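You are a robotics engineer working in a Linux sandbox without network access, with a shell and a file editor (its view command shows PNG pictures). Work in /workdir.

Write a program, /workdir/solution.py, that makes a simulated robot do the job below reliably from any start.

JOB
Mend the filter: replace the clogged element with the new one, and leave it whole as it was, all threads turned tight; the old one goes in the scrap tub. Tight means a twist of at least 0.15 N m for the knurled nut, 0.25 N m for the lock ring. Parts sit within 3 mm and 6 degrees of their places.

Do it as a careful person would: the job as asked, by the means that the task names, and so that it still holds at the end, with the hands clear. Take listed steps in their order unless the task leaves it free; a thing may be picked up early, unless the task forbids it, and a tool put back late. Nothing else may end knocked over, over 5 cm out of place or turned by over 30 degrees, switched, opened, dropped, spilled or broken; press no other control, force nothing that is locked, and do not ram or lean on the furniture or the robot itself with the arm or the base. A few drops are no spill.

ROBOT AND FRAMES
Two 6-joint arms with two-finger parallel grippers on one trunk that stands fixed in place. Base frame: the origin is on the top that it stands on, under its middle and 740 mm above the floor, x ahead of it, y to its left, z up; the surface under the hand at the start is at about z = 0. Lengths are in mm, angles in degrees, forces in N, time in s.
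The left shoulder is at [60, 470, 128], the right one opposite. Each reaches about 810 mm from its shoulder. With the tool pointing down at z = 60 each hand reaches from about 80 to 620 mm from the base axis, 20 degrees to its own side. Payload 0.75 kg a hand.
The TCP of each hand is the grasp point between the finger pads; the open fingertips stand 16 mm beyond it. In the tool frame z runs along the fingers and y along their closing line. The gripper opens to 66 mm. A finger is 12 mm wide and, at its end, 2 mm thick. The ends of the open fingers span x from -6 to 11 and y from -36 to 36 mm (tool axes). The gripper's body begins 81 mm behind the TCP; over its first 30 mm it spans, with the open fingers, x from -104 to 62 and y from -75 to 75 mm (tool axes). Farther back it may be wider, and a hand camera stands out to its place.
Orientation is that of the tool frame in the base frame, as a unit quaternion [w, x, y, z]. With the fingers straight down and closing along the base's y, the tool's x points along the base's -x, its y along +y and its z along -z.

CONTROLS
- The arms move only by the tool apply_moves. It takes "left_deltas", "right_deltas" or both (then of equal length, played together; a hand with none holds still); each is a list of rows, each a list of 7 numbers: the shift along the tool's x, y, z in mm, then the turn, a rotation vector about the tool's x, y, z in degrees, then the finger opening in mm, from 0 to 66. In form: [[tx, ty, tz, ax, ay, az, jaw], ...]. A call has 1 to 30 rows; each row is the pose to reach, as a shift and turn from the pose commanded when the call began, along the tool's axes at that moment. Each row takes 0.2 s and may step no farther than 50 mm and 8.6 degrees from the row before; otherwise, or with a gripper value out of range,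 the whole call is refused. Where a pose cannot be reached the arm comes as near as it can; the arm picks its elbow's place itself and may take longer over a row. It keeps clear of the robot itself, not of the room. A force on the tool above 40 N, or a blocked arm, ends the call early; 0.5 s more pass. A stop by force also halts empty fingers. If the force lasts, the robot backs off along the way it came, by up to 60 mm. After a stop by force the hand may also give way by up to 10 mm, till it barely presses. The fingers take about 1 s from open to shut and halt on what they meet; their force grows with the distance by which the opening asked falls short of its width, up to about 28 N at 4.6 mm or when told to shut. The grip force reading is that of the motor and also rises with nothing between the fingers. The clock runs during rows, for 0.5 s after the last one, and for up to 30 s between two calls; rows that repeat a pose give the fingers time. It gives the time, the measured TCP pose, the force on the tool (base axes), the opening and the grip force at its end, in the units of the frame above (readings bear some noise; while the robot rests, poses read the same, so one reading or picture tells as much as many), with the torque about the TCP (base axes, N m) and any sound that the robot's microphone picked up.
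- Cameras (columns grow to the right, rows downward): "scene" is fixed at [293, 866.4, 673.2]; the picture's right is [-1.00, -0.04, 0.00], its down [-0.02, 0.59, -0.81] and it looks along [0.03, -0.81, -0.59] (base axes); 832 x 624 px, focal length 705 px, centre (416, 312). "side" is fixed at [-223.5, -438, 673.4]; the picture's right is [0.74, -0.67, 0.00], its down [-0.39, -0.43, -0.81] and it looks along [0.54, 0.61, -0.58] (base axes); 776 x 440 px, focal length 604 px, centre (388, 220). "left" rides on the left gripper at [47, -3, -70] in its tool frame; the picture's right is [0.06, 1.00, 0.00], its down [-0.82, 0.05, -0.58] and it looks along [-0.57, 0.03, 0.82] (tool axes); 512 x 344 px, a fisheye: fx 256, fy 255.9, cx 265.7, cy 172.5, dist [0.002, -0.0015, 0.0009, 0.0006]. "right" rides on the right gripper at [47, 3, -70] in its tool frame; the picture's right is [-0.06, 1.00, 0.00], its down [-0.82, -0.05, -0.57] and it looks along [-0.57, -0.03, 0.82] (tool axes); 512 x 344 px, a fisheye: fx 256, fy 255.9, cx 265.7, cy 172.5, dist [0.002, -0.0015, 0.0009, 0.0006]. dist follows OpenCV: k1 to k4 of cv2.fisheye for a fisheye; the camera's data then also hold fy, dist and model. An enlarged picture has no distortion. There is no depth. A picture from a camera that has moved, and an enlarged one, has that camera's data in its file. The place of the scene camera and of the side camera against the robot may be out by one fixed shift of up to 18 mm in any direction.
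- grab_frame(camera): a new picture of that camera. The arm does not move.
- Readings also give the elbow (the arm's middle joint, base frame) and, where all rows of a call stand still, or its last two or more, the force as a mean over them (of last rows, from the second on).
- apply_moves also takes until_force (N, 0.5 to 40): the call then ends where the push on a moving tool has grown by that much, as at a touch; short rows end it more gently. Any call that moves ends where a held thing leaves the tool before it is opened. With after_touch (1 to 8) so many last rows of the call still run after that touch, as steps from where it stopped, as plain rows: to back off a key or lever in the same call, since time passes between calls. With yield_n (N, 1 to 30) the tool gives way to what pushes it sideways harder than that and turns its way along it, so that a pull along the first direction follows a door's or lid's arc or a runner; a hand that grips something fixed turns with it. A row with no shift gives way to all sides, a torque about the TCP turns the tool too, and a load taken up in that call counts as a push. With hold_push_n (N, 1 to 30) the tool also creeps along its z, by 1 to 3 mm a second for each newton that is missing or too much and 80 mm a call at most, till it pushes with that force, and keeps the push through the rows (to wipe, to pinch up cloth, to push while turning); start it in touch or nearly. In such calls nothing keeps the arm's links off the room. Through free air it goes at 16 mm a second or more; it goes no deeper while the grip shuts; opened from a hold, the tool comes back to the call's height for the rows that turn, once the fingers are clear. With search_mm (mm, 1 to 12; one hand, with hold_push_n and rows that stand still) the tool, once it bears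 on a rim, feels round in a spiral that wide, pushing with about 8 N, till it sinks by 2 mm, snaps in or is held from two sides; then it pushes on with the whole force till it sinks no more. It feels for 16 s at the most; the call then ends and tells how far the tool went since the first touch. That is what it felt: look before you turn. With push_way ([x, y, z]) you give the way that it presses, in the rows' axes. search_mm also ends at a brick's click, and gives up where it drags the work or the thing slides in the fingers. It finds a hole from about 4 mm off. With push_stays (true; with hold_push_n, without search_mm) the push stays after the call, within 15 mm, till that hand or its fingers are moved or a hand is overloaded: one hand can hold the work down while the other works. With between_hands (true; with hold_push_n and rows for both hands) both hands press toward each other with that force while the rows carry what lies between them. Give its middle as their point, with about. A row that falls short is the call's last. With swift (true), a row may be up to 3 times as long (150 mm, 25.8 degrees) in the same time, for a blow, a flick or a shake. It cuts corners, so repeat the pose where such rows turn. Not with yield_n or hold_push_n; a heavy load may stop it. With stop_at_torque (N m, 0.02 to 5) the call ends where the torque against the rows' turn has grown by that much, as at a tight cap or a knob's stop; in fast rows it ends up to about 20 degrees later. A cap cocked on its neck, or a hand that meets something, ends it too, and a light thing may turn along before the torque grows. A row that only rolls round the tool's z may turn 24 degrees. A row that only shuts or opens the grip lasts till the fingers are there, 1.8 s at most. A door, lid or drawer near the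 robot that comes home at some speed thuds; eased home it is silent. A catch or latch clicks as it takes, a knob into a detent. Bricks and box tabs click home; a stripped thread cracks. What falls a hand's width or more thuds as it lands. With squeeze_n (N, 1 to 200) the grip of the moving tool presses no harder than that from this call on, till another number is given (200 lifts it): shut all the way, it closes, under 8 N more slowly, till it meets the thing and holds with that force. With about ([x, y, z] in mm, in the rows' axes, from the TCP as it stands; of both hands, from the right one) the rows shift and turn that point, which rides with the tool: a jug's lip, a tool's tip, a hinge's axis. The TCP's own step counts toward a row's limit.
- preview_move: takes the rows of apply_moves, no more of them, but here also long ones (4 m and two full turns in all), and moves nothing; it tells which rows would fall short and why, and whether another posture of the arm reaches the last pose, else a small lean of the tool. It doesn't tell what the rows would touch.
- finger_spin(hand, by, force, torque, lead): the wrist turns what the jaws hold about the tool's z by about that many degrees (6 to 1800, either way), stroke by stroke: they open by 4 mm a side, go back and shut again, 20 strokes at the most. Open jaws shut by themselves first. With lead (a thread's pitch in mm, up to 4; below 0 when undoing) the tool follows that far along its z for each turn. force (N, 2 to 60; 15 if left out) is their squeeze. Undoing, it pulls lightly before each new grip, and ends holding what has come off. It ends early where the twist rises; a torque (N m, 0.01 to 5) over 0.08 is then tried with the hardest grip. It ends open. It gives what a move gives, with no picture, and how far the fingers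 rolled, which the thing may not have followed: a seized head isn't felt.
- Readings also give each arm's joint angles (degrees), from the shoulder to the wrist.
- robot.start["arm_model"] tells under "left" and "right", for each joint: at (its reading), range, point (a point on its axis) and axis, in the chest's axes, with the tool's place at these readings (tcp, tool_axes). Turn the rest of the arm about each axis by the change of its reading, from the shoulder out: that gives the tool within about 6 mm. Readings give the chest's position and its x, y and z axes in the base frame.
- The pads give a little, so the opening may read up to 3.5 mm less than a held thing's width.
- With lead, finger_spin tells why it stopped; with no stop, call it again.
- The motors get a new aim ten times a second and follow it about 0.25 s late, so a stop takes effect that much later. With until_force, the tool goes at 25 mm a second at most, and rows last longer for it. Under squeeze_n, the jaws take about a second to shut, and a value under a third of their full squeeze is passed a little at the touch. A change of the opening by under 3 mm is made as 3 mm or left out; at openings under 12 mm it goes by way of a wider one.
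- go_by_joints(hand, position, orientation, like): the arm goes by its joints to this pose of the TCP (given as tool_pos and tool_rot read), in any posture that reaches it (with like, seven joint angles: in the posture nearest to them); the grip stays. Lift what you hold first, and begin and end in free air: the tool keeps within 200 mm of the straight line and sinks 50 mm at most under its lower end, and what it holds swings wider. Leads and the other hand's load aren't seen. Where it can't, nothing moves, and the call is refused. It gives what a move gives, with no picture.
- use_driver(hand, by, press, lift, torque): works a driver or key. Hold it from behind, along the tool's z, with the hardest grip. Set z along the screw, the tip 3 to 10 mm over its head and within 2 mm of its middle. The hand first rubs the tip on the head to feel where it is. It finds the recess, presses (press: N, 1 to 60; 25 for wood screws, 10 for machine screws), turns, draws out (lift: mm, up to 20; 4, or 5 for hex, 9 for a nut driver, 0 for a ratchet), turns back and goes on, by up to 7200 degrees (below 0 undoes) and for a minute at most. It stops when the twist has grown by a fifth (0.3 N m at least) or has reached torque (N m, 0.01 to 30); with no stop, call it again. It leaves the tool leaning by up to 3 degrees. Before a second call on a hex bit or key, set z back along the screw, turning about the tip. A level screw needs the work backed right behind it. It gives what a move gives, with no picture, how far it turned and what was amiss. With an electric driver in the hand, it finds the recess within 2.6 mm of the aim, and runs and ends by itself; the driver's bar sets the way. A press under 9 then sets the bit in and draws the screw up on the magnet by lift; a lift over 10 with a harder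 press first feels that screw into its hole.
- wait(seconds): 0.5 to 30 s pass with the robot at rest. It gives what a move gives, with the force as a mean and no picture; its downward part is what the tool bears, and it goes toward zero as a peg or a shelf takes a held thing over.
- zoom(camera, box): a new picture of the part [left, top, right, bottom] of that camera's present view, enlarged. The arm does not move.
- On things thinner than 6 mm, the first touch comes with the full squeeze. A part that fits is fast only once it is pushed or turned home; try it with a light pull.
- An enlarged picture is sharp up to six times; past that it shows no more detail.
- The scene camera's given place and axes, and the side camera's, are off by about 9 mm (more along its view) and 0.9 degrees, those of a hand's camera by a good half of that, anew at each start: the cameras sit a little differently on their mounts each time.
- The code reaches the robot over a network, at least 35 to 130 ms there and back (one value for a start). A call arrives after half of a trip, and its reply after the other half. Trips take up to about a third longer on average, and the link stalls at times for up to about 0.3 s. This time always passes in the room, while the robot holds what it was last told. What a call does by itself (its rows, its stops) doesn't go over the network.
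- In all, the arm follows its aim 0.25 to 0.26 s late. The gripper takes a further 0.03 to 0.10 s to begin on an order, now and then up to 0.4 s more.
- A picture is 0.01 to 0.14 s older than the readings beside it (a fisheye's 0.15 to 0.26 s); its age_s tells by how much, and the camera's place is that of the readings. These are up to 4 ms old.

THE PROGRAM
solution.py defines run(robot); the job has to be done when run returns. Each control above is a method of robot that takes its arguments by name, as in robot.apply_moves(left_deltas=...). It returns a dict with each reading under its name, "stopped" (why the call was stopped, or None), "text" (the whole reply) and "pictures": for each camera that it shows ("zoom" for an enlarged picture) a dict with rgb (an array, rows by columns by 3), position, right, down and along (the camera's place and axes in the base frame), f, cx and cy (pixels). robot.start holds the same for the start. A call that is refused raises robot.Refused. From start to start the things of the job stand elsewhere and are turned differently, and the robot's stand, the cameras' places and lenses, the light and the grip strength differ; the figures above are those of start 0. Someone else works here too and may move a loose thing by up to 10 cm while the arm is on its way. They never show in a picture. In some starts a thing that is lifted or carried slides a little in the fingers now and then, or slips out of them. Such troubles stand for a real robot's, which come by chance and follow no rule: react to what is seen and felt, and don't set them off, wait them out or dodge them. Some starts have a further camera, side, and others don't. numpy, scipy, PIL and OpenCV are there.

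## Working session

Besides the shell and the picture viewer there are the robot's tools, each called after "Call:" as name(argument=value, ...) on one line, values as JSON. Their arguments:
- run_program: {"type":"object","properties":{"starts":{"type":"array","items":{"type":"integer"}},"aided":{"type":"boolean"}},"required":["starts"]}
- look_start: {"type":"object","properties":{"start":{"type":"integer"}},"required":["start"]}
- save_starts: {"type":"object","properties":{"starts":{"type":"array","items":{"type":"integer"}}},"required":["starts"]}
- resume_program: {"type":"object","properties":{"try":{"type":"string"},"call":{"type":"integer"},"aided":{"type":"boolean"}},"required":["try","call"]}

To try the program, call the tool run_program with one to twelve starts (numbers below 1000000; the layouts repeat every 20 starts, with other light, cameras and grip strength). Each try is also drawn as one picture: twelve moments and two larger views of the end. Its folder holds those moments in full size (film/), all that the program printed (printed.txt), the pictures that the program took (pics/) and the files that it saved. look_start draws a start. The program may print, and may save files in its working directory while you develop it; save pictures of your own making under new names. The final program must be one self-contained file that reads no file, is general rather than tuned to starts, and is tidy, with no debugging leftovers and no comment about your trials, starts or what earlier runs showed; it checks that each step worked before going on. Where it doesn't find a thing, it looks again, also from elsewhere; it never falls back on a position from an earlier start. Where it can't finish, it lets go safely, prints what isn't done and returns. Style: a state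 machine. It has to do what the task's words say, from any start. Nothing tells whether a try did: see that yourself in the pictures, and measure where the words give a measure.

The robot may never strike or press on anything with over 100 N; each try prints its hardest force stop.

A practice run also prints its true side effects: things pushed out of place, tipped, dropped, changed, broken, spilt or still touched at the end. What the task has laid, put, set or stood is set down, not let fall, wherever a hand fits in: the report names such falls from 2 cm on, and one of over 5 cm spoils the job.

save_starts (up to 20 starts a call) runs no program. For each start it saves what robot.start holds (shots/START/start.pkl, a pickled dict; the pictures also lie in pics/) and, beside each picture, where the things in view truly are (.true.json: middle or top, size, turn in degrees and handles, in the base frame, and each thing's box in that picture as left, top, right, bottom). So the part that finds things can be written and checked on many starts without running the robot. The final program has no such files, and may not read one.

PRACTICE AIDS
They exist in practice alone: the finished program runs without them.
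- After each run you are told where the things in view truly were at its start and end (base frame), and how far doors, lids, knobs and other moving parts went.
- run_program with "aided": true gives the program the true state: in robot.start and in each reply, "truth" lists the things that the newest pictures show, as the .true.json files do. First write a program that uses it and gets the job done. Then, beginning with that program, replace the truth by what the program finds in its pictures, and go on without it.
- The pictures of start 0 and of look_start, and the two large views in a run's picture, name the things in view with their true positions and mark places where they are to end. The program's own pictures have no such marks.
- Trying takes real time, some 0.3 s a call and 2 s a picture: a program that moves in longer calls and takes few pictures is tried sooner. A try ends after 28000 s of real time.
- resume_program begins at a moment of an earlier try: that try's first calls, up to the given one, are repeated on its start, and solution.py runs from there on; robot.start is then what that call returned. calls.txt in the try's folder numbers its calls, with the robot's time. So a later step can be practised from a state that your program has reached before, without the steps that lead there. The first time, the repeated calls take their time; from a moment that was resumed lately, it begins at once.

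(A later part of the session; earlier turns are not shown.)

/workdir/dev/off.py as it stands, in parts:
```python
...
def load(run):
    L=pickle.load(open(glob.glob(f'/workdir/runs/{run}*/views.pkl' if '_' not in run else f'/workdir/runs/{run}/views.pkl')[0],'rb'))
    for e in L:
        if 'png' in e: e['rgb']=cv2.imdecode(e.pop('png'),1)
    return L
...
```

```bash
cd /workdir && sed -n 1,62p src/d_arm.py; cat src/f_job.py
```

```text
# ---------------------------------------------------------------- arms

Load = namedtuple('Load', 'part foot tilt')     # a held part, its foot in the tool frame, the tool's tilt that keeps it upright


class Arm:
    """One arm with its camera. Poses are true ones: the readings, corrected by what the camera has measured."""

    SAG = np.array([0, .15, .14, .8, .1, 0])               # degrees a joint gives per N m
    STICK = np.array([.35, .17, .3, .2, .36, .35])         # degrees a joint lags by its friction
    STICK_UNDER_LOAD = np.array([0, .074, .07, 0, 0, 0])   # and more per N m
    BODY = np.array([[x, y, -81, 0] for x in np.linspace(-104, 62, 8) for y in np.linspace(-75, 75, 7)]
                    + [[x, y, -111, 0] for x in (-104, -20, 62) for y in (-75, 0, 75)] + [[52, 0, -72, 20], [0, 0, -145, 55]])

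    def __init__(self, robot, side, bench):
        self.robot, self.side, self.bench = robot, side, bench
        self.chain = Chain(robot.start['arm_model'][side], robot.start['chest position'])
        self.offset, self.bias, self.heard = np.zeros(6), np.zeros(6), set()
        bench.plinths.append([*self.chain.shoulder[:2], 62, 175])
        self.take(robot.start)
        self.lens = Camera(robot.start['pictures'][side])
        self.given_mount = self.mount = Pose(self.R.T @ (self.lens.p - self.p), self.R.T @ self.lens.R)
        self.jaw, self.load = OPEN, None
        self.accept()

    # -- readings

    def take(self, reply):
        def reading(name):
            return reply[f'{self.side}_{name}']

        rough = np.array(reading('joint angles'))[self.chain.live]
        fine = self.chain.joints(np.array(reading('tool_pos')), from_quat(reading('tool_rot')), rough)
        self.q = rough if fine is None else fine
        self.gap, self.force, self.moment = reading('finger_gap'), np.array(reading('ft_force')), np.array(reading('moment'))
        self.heard.update(word for sounds in re.findall('heard:(.*)', reply['text']) for word in re.findall(r'\w+', sounds))
        return reply

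    def pose(self, q):
        return self.chain.pose(q + self.offset)

    @property
    def p(self):
        return self.pose(self.q).p

    @property
    def R(self):
        return self.pose(self.q).R

    @property
    def goal(self):
        return self.pose(self.aim)

    @property
    def foot(self):
        """Where the foot of the held part is."""
        return self.p + self.R @ self.load.foot

    @property
    def miss(self):


# ---------------------------------------------------------------- the job

NUT_TWIST, RING_TWIST = 0.26, 0.5       # N m, well over the 0.15 and 0.25 that count as tight
BUILD = (NEW, SEAL, BAFFLE, NUT, BOWL, GUARD)
MOST_TRIES = 9


class Job(Hands):
    """The state machine. Each state does one step, checks it, and returns the name of the next."""

    def __init__(self, robot):
        super().__init__(robot)
        self.views, self.stud_seen = [], []
        self.nut, self.ring = Thread(1, 6), Thread(2, 3)
        self.scrapped = self.snapped = False
        self.troubles = (Setback, robot.Refused, np.linalg.LinAlgError)

    def run(self):
        """Runs the states till the job is done, or till one step has been tried too often; a setback counts double."""
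        state, tries = 'choose', Counter()
        while state != 'done':
            step = state, tuple(self.bench.stack)
            tries[step] += state != 'choose'
            if tries[step] > MOST_TRIES:
                return self.give_up()
            try:
                state = getattr(self, state)()
            except self.troubles as trouble:
                print(f'Setback in {state}: {trouble}')
                tries[step] += 1
                state = 'recover'
        print('The filter is mended.')

    @property
    def centre(self):
        return self.bench.filter.p

    @property
    def yaw(self):
        """The left arm's heading at the filter."""
        return self.left.bearing(self.centre)

    @property
    def stud(self):
        """The stud's place, as measured on the parts that came off it."""
        return at(np.mean(self.stud_seen + [self.centre], axis=0), 0)

    @property
    def top(self):
        """The height of the filter as it stands."""
        return 176 if BOWL in self.bench.stack else 152

    # -- survey

    def find_filter(self):
        """A rough pose of the filter, from the fixed cameras or from the left hand's."""
        def pictures():
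            yield self.robot.start['pictures'].values()
            for station, roll in product(self.STATIONS, (0, 115, -115)):
                self.left.move(*self.station(self.left, *station, 310, roll))
                yield [self.robot.grab_frame(camera=camera)['pictures'][camera] for camera in ('left', 'scene')]

        for batch in pictures():
            fits = [fit for fit in (self.bench.locate(View(picture), FILTER) for picture in batch) if fit and fit.count > 90]
            if fits:
                best = max(fits, key=lambda fit: fit.count)
                return Pose(at(np.median([fit.p for fit in fits], axis=0), 0), turn([0, 0, heading(best.R[:, 0])]))
        raise Setback('the filter is not to be found')

    def glance(self, arm):
        """Takes a wide picture for the map."""
        self.views.append((arm, arm.q, arm.look()))
        return self.views[-1][2]

    def sight(self, calibration):
        fit = self.bench.locate(self.glance(calibration.arm), calibration.thing, calibration.landmark(), 90)
        if fit:
            calibration.sight(Pose(fit.p, fit.R))

    def draw_map(self):
        """Finds the loose things and the bare table in the wide pictures."""
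        for arm, q, view in self.views:
            view.p, view.R = arm.camera_pose(q)
        for thing in (TUB, NEW):
            fits = [(arm.offset.any(), fit.count * fit.share / np.linalg.norm(fit.p - view.p), Pose(fit.p, fit.R))
                    for arm, _, view in self.views for fit in [self.bench.locate(view, thing)] if fit]
            if fits:
                self.bench.places[thing] = max(fits, key=lambda entry: entry[:2])[2]
        self.bench.bare[:] = False
        for _, _, view in self.views:
            self.bench.record(view)

    def gauge_left(self):
        """Measures the left arm's errors, and the filter's place, from the poses that the work will need."""
        arm = self.left
        for each in self.arms:
            each.resync()
        self.right.move(*self.rest_pose(self.right))
        calibration = Calibration(arm, FILTER, self.find_filter(), 30)

        def go(back, z, tilt, roll=0, swing=0):
            centre = calibration.landmark().p
            yaw = arm.bearing(centre) + swing
            arm.move(at(centre - back * along(yaw), z), facing(yaw, tilt, roll))

        for pose in ((40, 280, 8), (0, 245, 4, 110), (0, 245, 4, -110)):
            go(*pose)
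            self.sight(calibration)
        calibration.check(2)
        go(110, 230, 0)
        calibration.sight_fingers()
        calibration.sight()
        go(75, 100, 45, swing=25)
        calibration.sight(outline=FILTER.plate)
        go(110, 230, 0)
        go(0, 230, 0)
        calibration.sight()
        calibration.check(6)
        self.bench.filter = calibration.landmark()
        return 'choose'

    def survey(self):
        for arm, stations in ((self.left, self.STATIONS[:2]), (self.right, self.STATIONS[2:])):
            for station, roll in zip(np.repeat(stations, 3, axis=0), (-115, 0, 115, 115, 0, -115)):
                arm.move(*self.station(arm, *station, roll=roll))
                self.glance(arm)
            if arm is self.left:
                arm.move(*self.rest_pose(arm))
        self.draw_map()
        return 'choose'

    def gauge_right(self):
        """Measures the right arm's errors on the tub."""
        arm = self.right
        calibration = Calibration(arm, TUB, self.place_of(TUB), 15)
        for distance, roll in ((250, -100), (250, 100), (230, 0), (170, 0)):
            self.use(arm).travel(*self.viewpoint(arm, at(calibration.landmark().p, TUB.height), distance, roll))
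            self.sight(calibration)
        arm.travel(*self.rest_pose(arm))
        calibration.sight_fingers()
        calibration.check(4)
        self.draw_map()
        self.views.clear()
        return 'choose'

    def choose(self):
        """Picks the next step from what is on the filter and in the hands."""
        stack = self.bench.stack
        if self.bench.filter is None:
            return 'gauge_left'
        if not self.bench.bare.any():
            return 'survey'
        if self.views:
            return 'gauge_right'
        if self.astray:
            return 'retrieve'
        if OLD in stack:
            if self.left.load:
                return 'put_aside'
            if stack[-1] is NUT:
                return 'undo_nut'
            return 'undo_ring' if stack[-1] is BOWL and self.ring.tight else 'take_off'
        if not self.scrapped:
            return 'scrap'
        if NUT in stack and not self.nut.tight:
            return 'tighten_nut'
        if BOWL in stack and not self.ring.tight:
            return 'tighten_ring'
        if GUARD not in stack:
            return 'put_on'
        return 'inspect' if self.snapped else 'push_guard'

    # -- taking apart

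    def reach_for(self, part, foot, R):
        """Brings the open fingers down round a part on the filter."""
        arm, p = self.use(self.left), grip_point(part, foot, R)
        arm.set_jaw(part.width + 14)
        arm.travel(at(p, self.top + 35), R)
        arm.settle(1.5, 4)
        arm.move(p + 8 * UP, step=6)
        arm.settle(1, 2)
        arm.move(p, step=2.5)
        arm.settle(0.8, 0.8)

    def lift_clear(self):
        """Lifts the held part straight off the filter."""
        arm, part = self.left, self.left.load.part
        height = self.top + (26 if part is BOWL else 14)
        arm.carry(at(self.stud, arm.foot[2] + 15), step=3)
        arm.carry(at(self.stud, height), step=7)
        if arm.foot[2] < height - 8:
            raise Setback(f'the {part.name} does not come off')
        self.check_grip(arm)
        self.bench.stack.remove(part)

    def take_off(self):
        arm, part = self.left, self.bench.stack[-1]
        foot, tilt = at(self.stud, part.seat), part.tilts[0]
        if part is OLD:
            merit, best = self.plan_carry(arm, OLD, [self.scrap_place()], OLD.tilts[:2])
            tilt = best if merit > 0 else tilt
        self.reach_for(part, foot, facing(self.yaw, tilt))
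        self.grip(arm, part, foot, tilt)
        if part in (BAFFLE, SEAL):
            self.check_grip(arm)
            self.stud_seen.append(arm.foot)
        self.lift_clear()
        return 'choose'

    def put_aside(self):
        for arm in self.arms:
            if arm.load:
                self.park(arm)
        return 'choose'

    def ring_pose(self, swing, back=0., up=0.):
        """The fingers come at the ring aslant, from a heading that is swing more than the arm's own."""
        R = facing(self.yaw + swing, 45)
        return Pose(at(self.centre - back * along(self.yaw + swing), RING.hold + self.ring.rise + up) - R @ [3, 0, 7], R)

    @property
    def swing(self):
        return wrap(heading(self.left.goal.R[:, 2]) - self.yaw)

    def sweep(self, end, back=0.):
        """Swings the hand round the ring."""
        swings = np.linspace(self.swing, end, int(abs(end - self.swing) / 8) + 2)[1:]
        self.left.follow(self.left.along_poses(self.left.aim, [self.ring_pose(swing, back) for swing in swings]))

    @contextmanager
    def at_ring(self):
        """Brings the left hand before the ring, and whatever happens takes it away by the same way."""
        arm, near = self.use(self.left), RING.swings[0]
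        arm.set_jaw(OPEN)
        arm.travel(*self.ring_pose(near, 70, 32))
        try:
            arm.move(*self.ring_pose(near, 25), step=12)
            yield
        finally:
            self.swing_back(near)
            arm.move(*self.ring_pose(near, 70, 32))

    def grip_ring(self):
        arm = self.left
        arm.move(*self.ring_pose(self.swing), step=8)
        arm.settle(1.5, 1.5)
        arm.set_jaw(0, squeeze_n=HARDEST)
        if not -5 < arm.gap - RING.width < 2:
            raise Setback('the fingers have missed the lock ring')

    def swing_back(self, end):
        """Lets go of the ring and swings round it at a distance."""
        arm = self.left
        arm.set_jaw(OPEN)
        arm.move(*self.ring_pose(self.swing, 25), step=12)
        arm.resync()
        self.sweep(end, 25)

    def gives_way(self):
        """Pulls lightly upward on what the fingers hold, and tells whether it came along."""
        arm = self.left
        p, before = arm.goal.p, arm.p[2]
        arm.move(p + 8 * UP, step=4)
        if arm.p[2] - before > 4.2:
            return True
        arm.move(p, step=4)
        return False

    def undo_ring(self):
        (near, far), ring = RING.swings, self.ring
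        with self.at_ring():
            for _ in range(24):
                self.grip_ring()
                ring.backed += far - near
                self.sweep(far)
                if ring.backed > ring.travel and self.gives_way():
                    self.left.move(*self.ring_pose(far, up=4), step=4)
                    ring.tight = False
                    return 'choose'
                self.swing_back(near)
        raise Setback('the lock ring does not come loose')

    @property
    def nut_foot(self):
        return at(self.stud, NUT.seat + self.nut.rise)

    def roll_back(self, angle):
        """Lets go of the nut and rolls the open fingers round it."""
        arm = self.left
        arm.load = None
        arm.set_jaw(NUT.width + 12)
        arm.roll(angle)
        arm.move(grip_point(NUT, self.nut_foot, arm.goal.R))
        arm.settle(1, 1)

    def undo_nut(self):
        arm, nut = self.left, self.nut
        self.reach_for(NUT, self.nut_foot, facing(self.yaw, 0, -150))
        nut.tight = False
        for _ in range(16):
            self.grip(arm, NUT, self.nut_foot, 0)
            arm.roll(300)
            nut.backed += 300
            if nut.backed > nut.travel + 90 and self.gives_way():
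                self.lift_clear()
                arm.roll(-150)
                return 'choose'
            self.roll_back(-300)
        raise Setback('the nut does not come loose')

    def scrap_place(self):
        return standing(self.place_of(TUB).p + TUB.floor * UP)

    def scrap(self):
        """Stands the old element in the tub, with the hand that has room there."""
        goal = self.scrap_place()
        arm = next((arm for arm in self.arms if arm.load), None)
        if arm is None:
            plans = [(*self.plan_carry(arm, OLD, [self.place_of(OLD), goal]), arm) for arm in self.arms]
            merit, tilt, arm = max(plans, key=lambda plan: plan[0])
            if merit < -5:
                self.bring_over(OLD)
            else:
                self.pick(arm, OLD, tilt)
        elif self.plan_grip(arm, OLD, goal, arm.load.tilt)[0] < 0.15 * arm.load.tilt - 5:
            self.park(arm)
        else:
            self.use(arm).travel(*self.viewpoint(arm, goal.p, 220))
            if self.confirm(arm, TUB):
                goal = self.scrap_place()
                self.hold_over(arm, goal, 60)
                if not self.review(arm):
                    self.set_down(arm, goal)
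                    self.check_scrap(arm)
        return 'choose'

    def check_scrap(self, arm):
        """Looks whether the old element is in the tub, and notes it."""
        self.use(arm).set_jaw(OPEN)
        for _ in range(3):
            arm.travel(*self.viewpoint(arm, self.place_of(TUB).p, 220))
            if self.confirm(arm, TUB):
                break
        self.scrapped = not TUB.is_empty(arm.look(), self.bench.places[TUB])
        if self.scrapped:
            self.bench.places.pop(OLD, None)
        return self.scrapped

    # -- building up

    def put_on(self):
        arm, part = self.left, BUILD[len(self.bench.stack)]
        if not arm.load:
            self.fetch(part)
            return 'choose'
        entry = {BOWL: 139, GUARD: 164}.get(part, 150)
        height = self.top + (26 if part is BOWL else 14)

        def upright():
            return facing(self.yaw + (20 if arm.load.tilt > 22 else 0), arm.load.tilt, 150 if part is NUT else 0)

        self.use(arm).travel(at(self.stud, height) - upright() @ arm.load.foot, upright())
        self.check_grip(arm)
        depth = min(10, entry - part.seat) if part is not NUT else 7
        for shift in (0 * UP, *(2.2 * around(6))):
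            arm.carry(at(self.stud + shift, entry + 6), step=3)
            arm.settle(0.5, 1.5, arm.load.foot)
            arm.carry(at(self.stud + shift, entry - depth), step=2)
            if arm.foot[2] < entry - depth / 2 + (part is NUT):
                break
        else:
            raise Setback(f'the {part.name} does not go on')
        if part is NUT:
            self.bench.stack.append(NUT)
            self.nut.backed = self.nut.travel
            return 'tighten_nut'
        arm.heard.clear()
        arm.carry(at(self.stud, part.seat + 6), step=4)
        arm.carry(at(self.stud, part.seat - 3), step=2)
        if arm.foot[2] > part.seat + 5.5:
            raise Setback(f'the {part.name} does not go down to its seat')
        self.bench.stack.append(part)
        if part is BOWL:
            self.ring.backed = self.ring.travel + 60
        self.leave_top()
        return 'choose'

    def leave_top(self):
        """Lets go of the uppermost part and rises clear of the filter."""
        self.release(self.left)
        self.left.move(at(self.left.p, self.top + 35), step=8)

    def tighten_nut(self):
        """Runs the nut down; when the twist grows past that of free running, goes on in small steps."""
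        arm, nut, twists = self.left, self.nut, []
        if not arm.load:
            self.reach_for(NUT, self.nut_foot, facing(self.yaw, 0, 150))
        for _ in range(14):
            self.grip(arm, NUT, self.nut_foot, 0, HARDEST)
            rolled, miss = 0, arm.miss
            while rolled < 280 and flat(arm.miss - miss) < 5:
                grown = np.array(twists[-2:] or [0]) - (np.percentile(twists, 30) if len(twists) > 8 else 0.1)
                if grown.min() > NUT_TWIST:
                    nut.tight = True
                    self.leave_top()
                    return 'choose'
                step = 4 if grown.max() > 0.08 else 25 if nut.backed < 400 else 50
                arm.roll(-step)
                rolled, nut.backed = rolled + step, nut.backed - step
                twists.append(arm.twist(self.stud))
            self.roll_back(rolled)
        raise Setback('the nut does not get tight')

    def tighten_ring(self):
        """Turns the ring till it withstands the hardest grip in two strokes running."""
        (near, far), arm, ring = RING.swings, self.left, self.ring
        withstood = 0
        with self.at_ring():
            for _ in range(22):
                self.swing_back(far)
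                self.grip_ring()
                miss, held = arm.miss, False
                while self.swing > near + 1 and not held:
                    step = 10 if ring.backed < 200 else 45
                    ring.backed -= step
                    self.sweep(self.swing - step)
                    held = arm.twist(self.centre) > RING_TWIST or flat(arm.miss - miss) > 4
                withstood = withstood + 1 if held else 0
                if withstood == 2:
                    ring.tight = True
                    return 'choose'
        raise Setback('the lock ring does not get tight')

    def push_guard(self):
        """Presses on the guard's lid with the fingertips, ever harder, till it is heard to snap home."""
        arm, R = self.use(self.left), facing(self.yaw)
        touch = at(self.stud, GUARD.seat + GUARD.height) - R @ [2.5, 0, 16]
        arm.travel(touch + 30 * UP, R)
        arm.set_jaw(32)
        arm.move(touch + 8 * UP, step=6)
        arm.settle(1, 2)
        for depth in range(3, 36, 3):
            arm.move(touch - depth * UP, step=3)
            self.snapped = 'snap' in arm.heard
            if self.snapped or arm.force[2] > 30:
                break
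        arm.move(touch + 30 * UP, step=6)
        if not self.snapped:
            raise Setback('the guard does not snap on')
        return 'choose'

    def inspect(self):
        """Looks whether the filter is whole."""
        if not self.is_on_filter(GUARD):
            raise Setback('the guard is not in its place')
        return 'withdraw'

    def withdraw(self):
        for arm in self.arms if self.bench.filter else ():
            arm.travel(*self.rest_pose(arm))
        return 'done'

    # -- setbacks

    def recover(self):
        """Frees the hands, and notes what has left them."""
        stack = self.bench.stack
        for arm in self.arms:
            arm.set_jaw(arm.jaw)
            part = arm.load and arm.load.part
            if part and arm.gap < part.width - 7:
                arm.load, self.astray[part] = None, arm.p
            elif part in stack and arm.foot[2] > part.seat + 12:
                stack.remove(part)
            elif part in stack:
                self.release(arm)
            if not arm.load and arm.jaw == 0:
                arm.set_jaw(arm.gap + 14)
            if self.bench.filter:
                arm.back_off()
            arm.resync()
        if OLD in stack and BOWL in stack:
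            self.ring.tight = True
        return 'put_aside'

    def retrieve(self):
        """Finds a part that has left a hand. Where it lies on its side or stands in the way, parks it."""
        part, last = next(iter(self.astray.items()))
        if part not in self.bench.places:
            if (flat(last - self.centre) < 70 and self.is_on_filter(part)
                    or part is OLD and self.check_scrap(self.nearer_arm(self.place_of(TUB).p))):
                del self.astray[part]
                return 'choose'
            self.seek(part, last)
        arm = self.use(self.nearer_arm(self.bench.places[part].p))
        arm.travel(*self.viewpoint(arm, part.middle(self.bench.places[part]), 150))
        arm.set_jaw(OPEN)
        self.spot(arm.look(), part)
        place = self.bench.places[part]
        if stands(place) and flat(place.p - self.centre) > 190 or self.bring_over(part):
            del self.astray[part]
        return 'choose'

    def is_on_filter(self, part):
        """Looks whether a part is the uppermost on the filter, and notes it."""
        stack, arm = self.bench.stack, self.use(self.left)
        if part not in stack:
            stack.append(part)
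        arm.set_jaw(OPEN)
        arm.travel(at(self.centre - 110 * along(self.yaw), 220), facing(self.yaw))
        pose = standing(self.nut_foot if part is NUT else at(self.stud, part.seat))
        if Fit(arm.look(part.corners(pose, 10)), part.free_outline, pose, [2, 2, 2, .01, .01, .01], 4).share < 0.26:
            stack.remove(part)
        return part in stack

    def give_up(self):
        """Stands down what the hands hold, takes them away, and tells what is not done."""
        for state in (self.recover, self.put_aside, self.withdraw):
            with suppress(*self.troubles):
                state()
        stack = self.bench.stack
        aims = {'the clogged element into the scrap tub': self.scrapped, **{f'the {part.name} on': part in stack for part in BUILD},
                'the knurled nut tight': self.nut.tight, 'the lock ring tight': self.ring.tight, 'the guard snapped home': self.snapped}
        print('Not done:', ', '.join(aim for aim, reached in aims.items() if not reached) or 'the last check')


def run(robot):
    Job(robot).run()
```

```bash
cd /workdir && awk 'length>120 {print FILENAME":"FNR": "$0}' src/*.py; cat dev/sub.py; ls shots | head -30; python3 - <<'E'
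import json,glob
f=sorted(glob.glob('/workdir/shots/0/**/*.true.json',recursive=True))
print(f)
print(json.dumps(json.load(open(f[0])))[:2500])
E
```

```text
src/b_vision.py:53:         u, v, w = (tones - (np.median(tones[green], axis=0) if green.sum() > 50 else [-0.3, -0.2, 4.7])).transpose(2, 0, 1)
src/b_vision.py:54:         self.tones = Tones(u, v, w, np.degrees(np.arctan2(v - 0.1, u - 0.24)), np.hypot(v - 0.1, u - 0.24), self.image[..., 0] > 245)
src/b_vision.py:126:     edges = [upper.where(facing_eye(upper, eye) != (eye[2] > top)), lower.where(facing_eye(lower, eye) != (eye[2] < foot))]
src/c_things.py:27:         return [[*(pose.p + share * self.height * pose.R[:, 2])[:2], self.radius, 2 * self.radius] for share in (0.2, 0.5, 0.8)]
src/c_things.py:35:         return np.prod([view.colour_at(colour, p[..., None, :] + points @ R.T).mean(-1) for points, colour in self.marks], axis=0)
src/c_things.py:41:             near = spots[view.colour_at(colour, spots[:, None] + p + points[:len(points) // 2:3] @ R.T).max(1) > 0.5] + p
src/c_things.py:51:         return Fit(view, self.outline, pose, self.sigma if stands(pose) else [*self.sigma[:5], 12], self.doubt, pivot=self.height / 2)
src/c_things.py:63:              (np.array([[s * x, r * y, 0] for x, y in ((30, 74), (68, 0), (68, 40)) for s, r in product((1, -1), repeat=2)]), 'table')]
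src/c_things.py:66:         points = [[s * x, r * y, z] for x, y, z in ((55, 60, 0), (11, 83, 0), (22, 22, 170)) for s, r in product((1, -1), repeat=2)]
src/c_things.py:106:     marks = [(np.vstack([55 * square + 45 * UP, 55 * square]), 'red'), (np.vstack([75 * square + 45 * UP, 75 * square]), 'table')]
src/c_things.py:120:         return [line(at(middle - half, z), at(middle + half, z), out, 20, 'red', 'table') for middle, half, out, z in faces]
src/c_things.py:147:         return Pose(spot + self.radius * UP - self.height / 2 * along(yaw), turn([0, 0, yaw]) @ turn([0, 90 + self.droop, 0]))
src/c_things.py:173:         edges, hole = cylinder(eye, self.radius, 0, self.height, 'orange', outside), circle(10.85, self.height, 'not orange', 'orange', 40)
src/c_things.py:190:         drain = cylinder(eye, 7, 100, 105.5, 'brass', 'not brass') + cylinder(eye, 3.7, 105.5, 111.7, 'brass', 'not brass')[:1]
src/c_things.py:246:         columns = [[x, y, 30, 177] if BOWL in self.stack else [x, y, 18, 152], *self.plinths, *FILTER.columns(self.filter)]
src/c_things.py:247:         return np.array(columns + [c for thing, pose in self.places.items() if thing is not but for c in thing.columns(pose)])
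src/c_things.py:255:         return bool(((flat(sight[:, None, :2] - columns[:, :2]) < columns[:, 2]) & (sight[:, 2:] < columns[:, 3])).any())
src/c_things.py:260:             spots = self.spots[(flat(self.spots - view.p) < 3 * view.p[2]) & view.shows(view.project(self.spots), -0.3 * view.f)]
src/c_things.py:263:             plane = view.R if thing is FILTER else UPRIGHT      # the filter is fixed: what is in doubt is the camera's aim
src/c_things.py:266:         fits = [fit for fit in fits if fit.count > 25 and fit.share > (0.45 if stands(fit) else 0.59) and self.may_be(thing, fit)]
src/d_arm.py:5: Load = namedtuple('Load', 'part foot tilt')     # a held part, its foot in the tool frame, the tool's tilt that keeps it upright
src/d_arm.py:15:                     + [[x, y, -111, 0] for x in (-104, -20, 62) for y in (-75, 0, 75)] + [[52, 0, -72, 20], [0, 0, -145, 55]])
src/d_arm.py:37:         self.gap, self.force, self.moment = reading('finger_gap'), np.array(reading('ft_force')), np.array(reading('moment'))
src/d_arm.py:38:         self.heard.update(word for sounds in re.findall('heard:(.*)', reply['text']) for word in re.findall(r'\w+', sounds))
src/d_arm.py:87:             self.take(self.robot.go_by_joints(hand=self.side, position=p.tolist(), orientation=to_quat(R), like=like.tolist()))
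src/d_arm.py:156:             shifts = [0 * UP] + [-reach * along(yaw + angle) for reach, angle in ((50, 0), (120, 0), (110, 50), (110, -50), (220, 25), (220, -25))]
src/d_arm.py:157:             stops = [at(p + shift, z) for z in (p[2] + 25, 110, 200, 280, highest + 15) if z > p[2] + 10 for shift in shifts]
src/d_arm.py:175:                     heapq.heappush(queue, (total + np.linalg.norm(points[1] - point) + 40 * (other != 1), total, other, node))
src/d_arm.py:288:             view = View(self.robot.zoom(camera=self.side, box=[*map(float, low), *map(float, high)])['pictures']['zoom'])
src/d_arm.py:294:     """Finds the errors of an arm's joint readings and of its camera's mount from sightings of a landmark and of the fingers."""
src/d_arm.py:331:         view = arm.look(arm.p + np.array([[14, 44, 0], [14, -44, 0], [8, 0, 27], [-8, 42, -8], [-8, -42, -8]]) @ arm.R.T)
src/e_hands.py:125:         """The best tool orientation of this tilt for a part at a place, and its merit: mostly the room round the hand."""
src/e_hands.py:173:         return self.free_spots(part, wish, lambda s: (np.abs(flat(s - shoulder) - 365) < 85) & (s[:, 1] < aside[1] + 10))[0]
src/e_hands.py:250:                 place = standing(self.parking_spot(part) if arm is self.left and part is not OLD else self.handover_spot(part, arm, tilt))
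src/e_hands.py:266:         merits = [min(self.plan_grip(giver, part, place, tilt)[0], self.plan_carry(taker, part, [place])[0]) for place in map(standing, spots)]
src/e_hands.py:277:                    key=lambda place: min(self.plan_grip(arm, part, place, tilt)[0], self.plan_carry(arm, part, [place], RIGHTING[:2])[0]))
src/e_hands.py:284:             plans.append((*self.plan_carry(arm, part, [place, standing(self.first_spot(part, arm))], tilts), arm, place))
src/f_job.py:66:             fits = [fit for fit in (self.bench.locate(View(picture), FILTER) for picture in batch) if fit and fit.count > 90]
src/f_job.py:222:         return Pose(at(self.centre - back * along(self.yaw + swing), RING.hold + self.ring.rise + up) - R @ [3, 0, 7], R)
src/f_job.py:525:         aims = {'the clogged element into the scrap tub': self.scrapped, **{f'the {part.name} on': part in stack for part in BUILD},
src/f_job.py:526:                 'the knurled nut tight': self.nut.tight, 'the lock ring tight': self.ring.tight, 'the guard snapped home': self.snapped}
def sub(f,*pairs):
    s=open(f).read()
    for a,b in zip(pairs[::2],pairs[1::2]):
        assert a in s,(f,a); s=s.replace(a,b)
    open(f,'w').write(s)
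def between(f,a,b,new):
    s=open(f).read(); i=s.index(a); j=s.index(b,i) if b else len(s)
    open(f,'w').write(s[:i]+new+s[j:])
0
1
10
11
12
13
14
15
16
17
18
19
2
3
4
5
6
7
8
9
['/workdir/shots/0/pics/000_left.true.json', '/workdir/shots/0/pics/000_right.true.json', '/workdir/shots/0/pics/000_scene.true.json', '/workdir/shots/0/pics/000_side.true.json']
{"time_s": 0.0, "things": [{"name": "swirl vane", "centre": [320.0, 150.0, 76.0], "size": [35.0, 35.0, 12.0], "yaw": -90.0, "tilt": 0, "foot_top_z": [70.0, 82.0], "box": [258, 95, 283, 112]}, {"name": "new element", "centre": [428.0, -16.0, 18.0], "size": [28.0, 28.0, 36.0], "yaw": 24.0, "tilt": 0, "foot_top_z": [0.0, 36.0], "box": [162, 142, 176, 149]}, {"name": "end seal", "centre": [320.0, 150.0, 122.0], "size": [27.0, 27.0, 9.0], "yaw": -90.0, "tilt": 0, "foot_top_z": [118.0, 127.0]}, {"name": "baffle disc", "centre": [320.0, 150.0, 133.0], "size": [35.0, 35.0, 12.0], "yaw": -90.0, "tilt": 0, "foot_top_z": [127.0, 139.0]}, {"name": "clear filter bowl", "centre": [320.0, 150.0, 120.0], "size": [50.0, 50.0, 112.0], "yaw": -90.0, "tilt": 0, "foot_top_z": [64.0, 176.0], "box": [254, 94, 288, 148]}, {"name": "knurled nut", "centre": [320.0, 150.0, 145.0], "size": [25.0, 25.0, 13.0], "yaw": -90.0, "tilt": 0, "foot_top_z": [139.0, 152.0], "box": [266, 129, 288, 142]}, {"name": "lock ring", "centre": [320.0, 150.0, 64.0], "size": [59.0, 59.0, 19.0], "yaw": -90.0, "tilt": 0, "foot_top_z": [55.0, 74.0], "box": [249, 83, 294, 117]}, {"name": "bowl guard", "centre": [320.0, 150.0, 121.0], "size": [52.0, 52.0, 92.0], "yaw": -90.0, "tilt": 0, "foot_top_z": [75.0, 167.0], "box": [250, 89, 303, 161]}, {"name": "clogged element", "centre": [320.0, 150.0, 100.0], "size": [28.0, 28.0, 36.0], "yaw": -90.0, "tilt": 0, "foot_top_z": [82.0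, 118.0]}, {"name": "scrap tub", "top": [350.0, -180.0, 4.0], "size": [114.0, 114.0], "yaw": -90.0}, {"name": "scrap tub", "centre": [350.0, -180.0, 23.0], "size": [130.0, 130.0, 45.0], "yaw": -90.0, "tilt": 0, "foot_top_z": [0.0, 45.0], "box": [36, 65, 128, 157]}, {"name": "leaflet", "centre": [584.0, 282.0, 133.0], "size": [420.0, 193.0, 265.0], "yaw": -106.0, "tilt": 0, "foot_top_z": [0.0, 265.0], "box": [193, 155, 418, 351]}]}
```

```bash
cd /workdir && ls; ls runs | head -20; ls dev; find . -iname '*leaf*' | head
```

```text
__pycache__
bak
dev
old
pics
runs
shots
solution.py
src
start0
002_start4
003_start0
004_start15
005_start15
005_start4
005_start9
006_start15
006_start4
007_start4
008_start4
009_start4
010_start4
011_start0
011_start15
011_start4
012_start0
012_start15
013_start4
014_start4
015_start4
cal1.py
cal2.py
cal3.py
cal4.py
cls.py
e1.py
e10.py
e11.py
e2.py
e3.py
e4.py
e5.py
e6.py
e7.py
e8.py
e9.py
fing.py
hooks.py
id.py
id2.py
lib0.py
lint.py
mk.sh
mos.py
off.py
px.py
res.sh
s1.py
s10.py
s11.py
s12.py
s2.py
s3.py
s4.py
s5.py
s6.py
s7.py
s8.py
s9.py
sag.py
sub.py
vis0.py
./runs/002_start4/leaf_a.png
./runs/002_start4/leaf_all.png
./runs/002_start4/leaf_b.png
./runs/002_start4/leaf_d.png
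./runs/002_start4/leaf_e.png
./runs/002_start4/leaf_c.png
```

View /workdir/runs/002_start4/leaf_all.png

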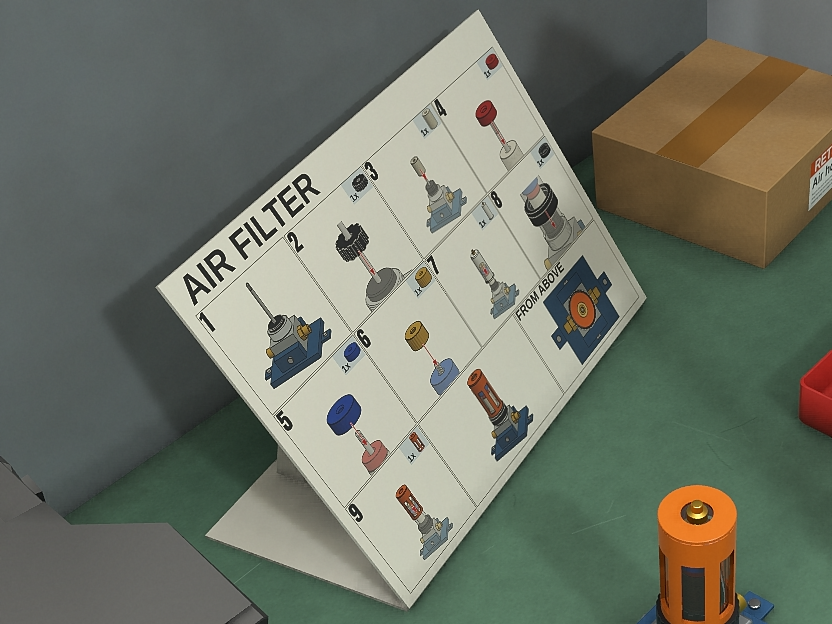

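```bash
cd /workdir && cat dev/s8.py dev/hooks.py | head -120; ls runs/036_start102/pics | tail -5; ls runs/036_start102/film; tail -5 runs/036_start102/calls.txt | cut -c1-300; tail -12 runs/030_start2*/printed.txt | cut -c1-260 | tail -40
```

```text
STATES = 'gauge_left survey gauge_right take_off put_aside undo_ring undo_nut scrap put_on tighten_nut tighten_ring push_guard inspect withdraw recover retrieve'.split()
STEPS = [0]
def wrap_state(name):
    f = getattr(Job, name)
    def g(job):
        STEPS[0] += 1
        if STEPS[0] > 110: raise RuntimeError('too many steps')
        if name not in ('gauge_left', 'survey', 'gauge_right', 'recover', 'tighten_nut', 'push_guard'):
            checkpoint(job, name); say('   ', *[f'{t.name} {p.p[:2]}' for t, p in job.bench.places.items()])
        say('STATE', name); t0 = time.process_time()
        try: return f(job)
        except job.troubles as e:
            say(traceback.format_exc())
            for a in job.arms: show(a, a.side); a.look()
            job.robot.grab_frame(camera='scene'); say(*[n + tr(n) + '\n' for n in TRUTH]); print(f'[{NOW[0]:.0f} s]', end=' ')
            raise
        finally:
            if time.process_time() - t0 > 20: say('   cpu', time.process_time() - t0)
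    setattr(Job, name, g)
for name in STATES: wrap_state(name)
def go(job):
    try: job.run()
    except Exception as e: say(traceback.format_exc()); print('CRASHED', repr(e))
    finally: save()
def run(robot):
    go(Job(Proxy(robot)))

# ======== development hooks
from collections import Counter
import os, pickle, time, sys, traceback, warnings
warnings.filterwarnings('ignore')
np.set_printoptions(precision=2, suppress=True, linewidth=220)
LOG = []; FILE = open('log.txt', 'w'); NOW = [0.]; TRUTH = {}; KEEP = [True]
def say(*a): print(f'{NOW[0]:5.0f}', *a, file=FILE, flush=True)
THINGS = [FILTER, TUB, GUARD, BOWL, NUT, BAFFLE, SEAL, OLD, NEW]
TNAME = {'bowl': 'clear filter bowl'}
class Proxy:
    def __init__(s, robot, start=None, n=0):
        s._r, s.start, s.n, s.Refused = robot, start or robot.start, n, robot.Refused
    def __getattr__(s, name):
        def f(*a, **k):
            if NOW[0] > 3200: raise RuntimeError('too long')
            s.n += 1; r = getattr(s._r, name)(*a, **k); s.last = r if 'left_tool_pos' in r else s.__dict__.get('last')
            NOW[0] = r.get('time') or NOW[0]
            for t in r.get('truth') or []:
                if 'centre' in t: TRUTH[t['name']] = dict(t, time=NOW[0])
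            if name not in ('zoom', 'grab_frame'):
                odd = [l for l in r['text'].split('\n') if not l.startswith(('left_', 'right_', 'time', 'chest', 'left joints allow', 'right joints allow', 'stops so far'))]
                if odd: say('   NOTE', s.n, ' | '.join(odd)[:400])
            return r
        return f
def tr(name):
    t = TRUTH.get(TNAME.get(name, name))
    return '' if t is None else f"[truth {t['centre'][:2]} z{t['foot_top_z'][0]} yaw {t['yaw']} tilt {t['tilt']} age {NOW[0] - t['time']:.0f}]"
def tshow(job, *names, cam='left'):
    job.robot.grab_frame(camera=cam); say('    ', *[n + tr(n) for n in names])
def show(a, tag=''):
    r = a.robot.last; p, R = a.goal
    say(f"  {tag:12s} p={a.p} dp={a.p-p} dR={turn_of(a.R@R.T)} q6={a.q[5]:.1f} F={np.array(r[a.side+'_ft_force'])} M={a.moment} gap={a.gap}", f'foot={a.foot}' if a.load else '')
def hook(cls, name, before=None, after=None):
    f = getattr(cls, name)
    def g(self, *a, **k):
        if before: before(self, *a, **k)
        r = f(self, *a, **k)
        if after: after(self, r, *a, **k)
        return r
    setattr(cls, name, g)
def keep(arm, view, *a, **k):
    view.id = len(LOG)
    LOG.append(dict(tag=f'{len(LOG)} {NOW[0]:.0f}s {sys._getframe(2).f_code.co_name}', png=cv2.imencode('.png', view.image.astype(np.uint8))[1], f=view.f, centre=view.centre, p=view.p, R=view.R, fisheye=view.fisheye, tp=arm.p, tR=arm.R, gap=arm.gap, load=arm.load and (arm.load.part.name, arm.load.foot, arm.load.tilt)))
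hook(Arm, 'look', after=keep)
def save(): pickle.dump(LOG, open('views.pkl', 'wb'))
def fs(f): return 'None' if f is None else f"v{getattr(f.view, 'id', '-')} p={f.p} n={f.count} share={f.share:.2f} miss={np.median(f.misses):.2f} x={f.x}"
hook(Calibration, 'note', after=lambda s, r, f, **k: say('  note', s.arm.side, fs(f)) or (k and say('  errors', s.errors)))
hook(Bench, 'locate', after=lambda s, r, v, t, *a: t is FILTER or r is None and not (a and a[0]) or sys._getframe(2).f_code.co_name == 'draw_map' or say('  locate', t.name, fs(r), tr(t.name)))
hook(Hands, 'check_grip', after=lambda s, r, a: say('  grip', a.load.part.name, f'v{len(LOG) - 1}', a.load.foot, f'tilt {a.load.tilt:.1f} gap {a.gap} foot', a.foot, tr(a.load.part.name)))
hook(Hands, 'release', before=lambda s, a: show(a, 'release'))
hook(Hands, 'grip', after=lambda s, r, a, *x: show(a, 'gripped'))
hook(Hands, 'seek', before=lambda s, t, *a: say('  SEEK', t.name))
hook(Hands, 'review', after=lambda s, r, a: r and say('  REVIEW moved', {t.name: p.p for t, p in s.bench.places.items()}))
hook(Hands, 'plan_carry', after=lambda s, r, a, p, f, *x: say('  plan', a.side, p.name, [(x.p[:2].round(), stands(x)) for x in f], f'{r[0]:.1f}', r[1]))
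def settled(s, r, *a, **k):
    if NOW[0] - s.t0 > 6: say('   slow settle', f'{NOW[0] - s.t0:.0f}s', s.p - s.goal.p, 'bias', s.bias)
hook(Arm, 'settle', before=lambda s, *a, **k: setattr(s, 't0', NOW[0]), after=settled)
def pack(o):
    if any(o is t for t in THINGS): return ('@thing', THINGS.index(o))
    if isinstance(o, (Pose, Load)): return ('@' + type(o).__name__, [pack(x) for x in o])
    if isinstance(o, Thread): return ('@Thread', dict(o.__dict__))
    if isinstance(o, Counter): return ('@Counter', dict(o))
    if isinstance(o, dict): return ('@dict', [(pack(k), pack(v)) for k, v in o.items()])
    if isinstance(o, list): return [pack(x) for x in o]
    return o
def unpack(o):
    if isinstance(o, list): return [unpack(x) for x in o]
    if isinstance(o, tuple) and o and isinstance(o[0], str) and o[0][0] == '@':
        k, v = o
        if k == '@Thread': t = Thread(1, 1); t.__dict__.update(v); return t
        return THINGS[v] if k == '@thing' else Counter(v) if k == '@Counter' else {unpack(a): unpack(b) for a, b in v} if k == '@dict' else globals()[k[1:]](*unpack(v))
    return o
def state_of(o, skip): return pack({k: v for k, v in o.__dict__.items() if k not in skip})
def checkpoint(job, name):
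    start = {k: v for k, v in job.robot.start.items()}
    start['pictures'] = {k: v for k, v in start['pictures'].items() if k in ('left', 'right')}
    if not hasattr(job, '_saved'): pickle.dump(start, open('start.pkl', 'wb')); job._saved = 1
    job.left.take(job.robot.wait(seconds=0.5))
    pickle.dump(dict(n=job.robot.n, state=name, job=state_of(job, ('robot', 'bench', 'left', 'right', 'arms', '_saved', 'views', 'troubles', 'choose')), bench=state_of(job.bench, ('cells', 'spots')),
                     arms=[state_of(a, ('robot', 'bench', 'chain', 'lens')) for a in job.arms]), open(f'cp{job.robot.n}.pkl', 'wb'))
    say('CHECKPOINT', name, 'call', job.robot.n, [p.name for p in job.bench.stack][-1:])
def restore(robot, run, n):
    d = pickle.load(open(f'/workdir/runs/{run}/cp{n}.pkl', 'rb')); now = robot.start
    job = Job(Proxy(robot, pickle.load(open(f'/workdir/runs/{run}/start.pkl', 'rb')), n)); job.robot.last = now
    job.__dict__.update(unpack(d['job'])); job.bench.__dict__.update(unpack(d['bench']))
    for a, s in zip(job.arms, d['arms']):
        a.__dict__.update(unpack(s)); q = a.q; a.take(now); say('restore', a.side, a.q - q)
        if np.abs(a.q - q).max() > 0.8: a.accept(); a.resync()
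    return job, d['state']
def map_png(job):
    b = job.bench; im = np.full((900, 1400, 3), 255, np.uint8); P = lambda x, y: (int(800 - y), int(800 - x))
    for x, y, r, h in b.columns(): cv2.circle(im, P(x, y), int(r), (int(230 - h * .8),) * 3, -1)
    for x, y, r, h in b.known_columns(): cv2.circle(im, P(x, y), int(r), (0, 0, 255), 2)
953_zoom.png
957_zoom.json
957_zoom.png
993_zoom.json
993_zoom.png
00_0s.png
01_56s.png
02_99s.png
03_173s.png
04_257s.png
05_401s.png
06_552s.png
07_801s.png
08_941s.png
09_1160s.png
10_1354s.png
11_1660s.png
929 1653.9 s apply_moves
930 1655.0 s wait
931 1655.1 s zoom
932 1659.1 s apply_moves
933 1660.4 s apply_moves
[1040 s] Setback in put_on: no hand has room to grip the baffle disc
[1051 s] Setback in put_on: no hand has room to grip the baffle disc
[1063 s] Setback in put_on: no hand has room to grip the baffle disc
[1074 s] Setback in put_on: no hand has room to grip the baffle disc
[1086 s] Setback in put_on: no hand has room to grip the baffle disc
Not done: the baffle disc on, the knurled nut on, the bowl on, the bowl guard on, the knurled nut tight, the lock ring tight, the guard snapped home
```

```bash
cd /workdir && for d in runs/030_start* runs/032_start*; do f=$d/log.txt; [ -f $f ] || continue; echo "$d: $(grep 'grip bowl guard' $f | sed -E 's/.*yaw ([-0-9.]+).*/\1/' | tr '\n' ' ')"; done; tail -25 runs/030_start2*/log.txt | cut -c1-220 | tail -25
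```

```text
runs/030_start29: -90.0 -6.0 
runs/030_start30: -90.0 -12.0 -12.0 -90.0 
runs/030_start31: -90.0 -14.0 -14.0 -90.0 
runs/030_start32: -90.0 -7.0 -7.0 -91.0 
runs/030_start34: -90.0 -5.0 -6.0 -91.0 
runs/030_start37: -90.0 -14.0 -14.0 -89.0 
runs/030_start38: -90.0 -3.0 
runs/030_start39: -90.0 -8.0 
runs/030_start40: -90.0 -12.0 -12.0 -90.0 
runs/030_start41: -90.0 -13.0 -13.0 -90.0 
runs/030_start43: -93.0 -10.0 -10.0 -94.0 
runs/030_start9: -90.0 -6.0 
runs/032_start29: -90.0 -6.0 -6.0 -90.0 
runs/032_start38: -90.0 -73.0 -98.0 
runs/032_start39: -90.0 -7.0 
runs/032_start42: -90.0 -8.0 -9.0 -90.0 
runs/032_start44: -90.0 -9.0 -9.0 -90.0 
runs/032_start45: -90.0 -8.0 -8.0 -89.0 
runs/032_start46: -90.0 -167.0 -25.0 
runs/032_start47: -90.0 -11.0 -11.0 -89.0 
runs/032_start48: -90.0 -5.0 
runs/032_start53: -90.0 -7.0 
runs/032_start55: -90.0 -15.0 -15.0 -90.0 
runs/032_start9: -90.0 -70.0 -98.0 
 1085   right        p=[ 291.96 -409.26  311.23] dp=[ 0.24 -1.38  1.23] dR=[-0.04 -0.32 -0.05] q6=-3.3 F=[-0.8  0.2 -0.4] M=[-0.02 -0.01 -0.02] gap=65.9 
 1086 swirl vane[truth [270.0, 150.0] z70.0 yaw -90.0 tilt 0 age 0]
 new element[truth [270.0, 149.0] z82.0 yaw 108.0 tilt 0 age 0]
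 end seal[truth [271.0, 150.0] z118.0 yaw -100.0 tilt 0 age 0]
 baffle disc[truth [5.0, 196.0] z0.0 yaw -133.0 tilt 0 age 0]
 clear filter bowl[truth [335.0, 462.0] z0.0 yaw -34.0 tilt 0 age 0]
 knurled nut[truth [78.0, 189.0] z0.0 yaw -65.0 tilt 0 age 0]
 lock ring[truth [334.0, 462.0] z0.0 yaw -10.0 tilt 0 age 0]
 bowl guard[truth [319.0, 613.0] z0.0 yaw -6.0 tilt 0 age 0]
 clogged element[truth [299.0, -180.0] z4.0 yaw 179.0 tilt 0 age 0]
 scrap tub[truth [300.0, -180.0] z0.0 yaw -90.0 tilt 0 age 0]
 leaflet[truth [574.0, 88.0] z0.0 yaw -80.0 tilt 0 age 85]
 air hose parcel[truth [620.0, -380.0] z0.0 yaw -85.0 tilt 0 age 0]

 1086 STATE recover
 1092 CHECKPOINT put_aside call 652 ['end seal']
 1092     bowl guard [334.68 602.22] bowl [344.88 447.98] knurled nut [ 73.53 181.13] scrap tub [ 310.73 -182.79] baffle disc [ -0.54 194.5 ]
 1092 STATE put_aside
 1092 STATE recover
 1098 CHECKPOINT put_aside call 657 ['end seal']
 1098     bowl guard [334.68 602.22] bowl [344.88 447.98] knurled nut [ 73.53 181.13] scrap tub [ 310.73 -182.79] baffle disc [ -0.54 194.5 ]
 1098 STATE put_aside
 1099 CHECKPOINT withdraw call 658 ['end seal']
 1099     bowl guard [334.68 602.22] bowl [344.88 447.98] knurled nut [ 73.53 181.13] scrap tub [ 310.73 -182.79] baffle disc [ -0.54 194.5 ]
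 1099 STATE withdraw
```

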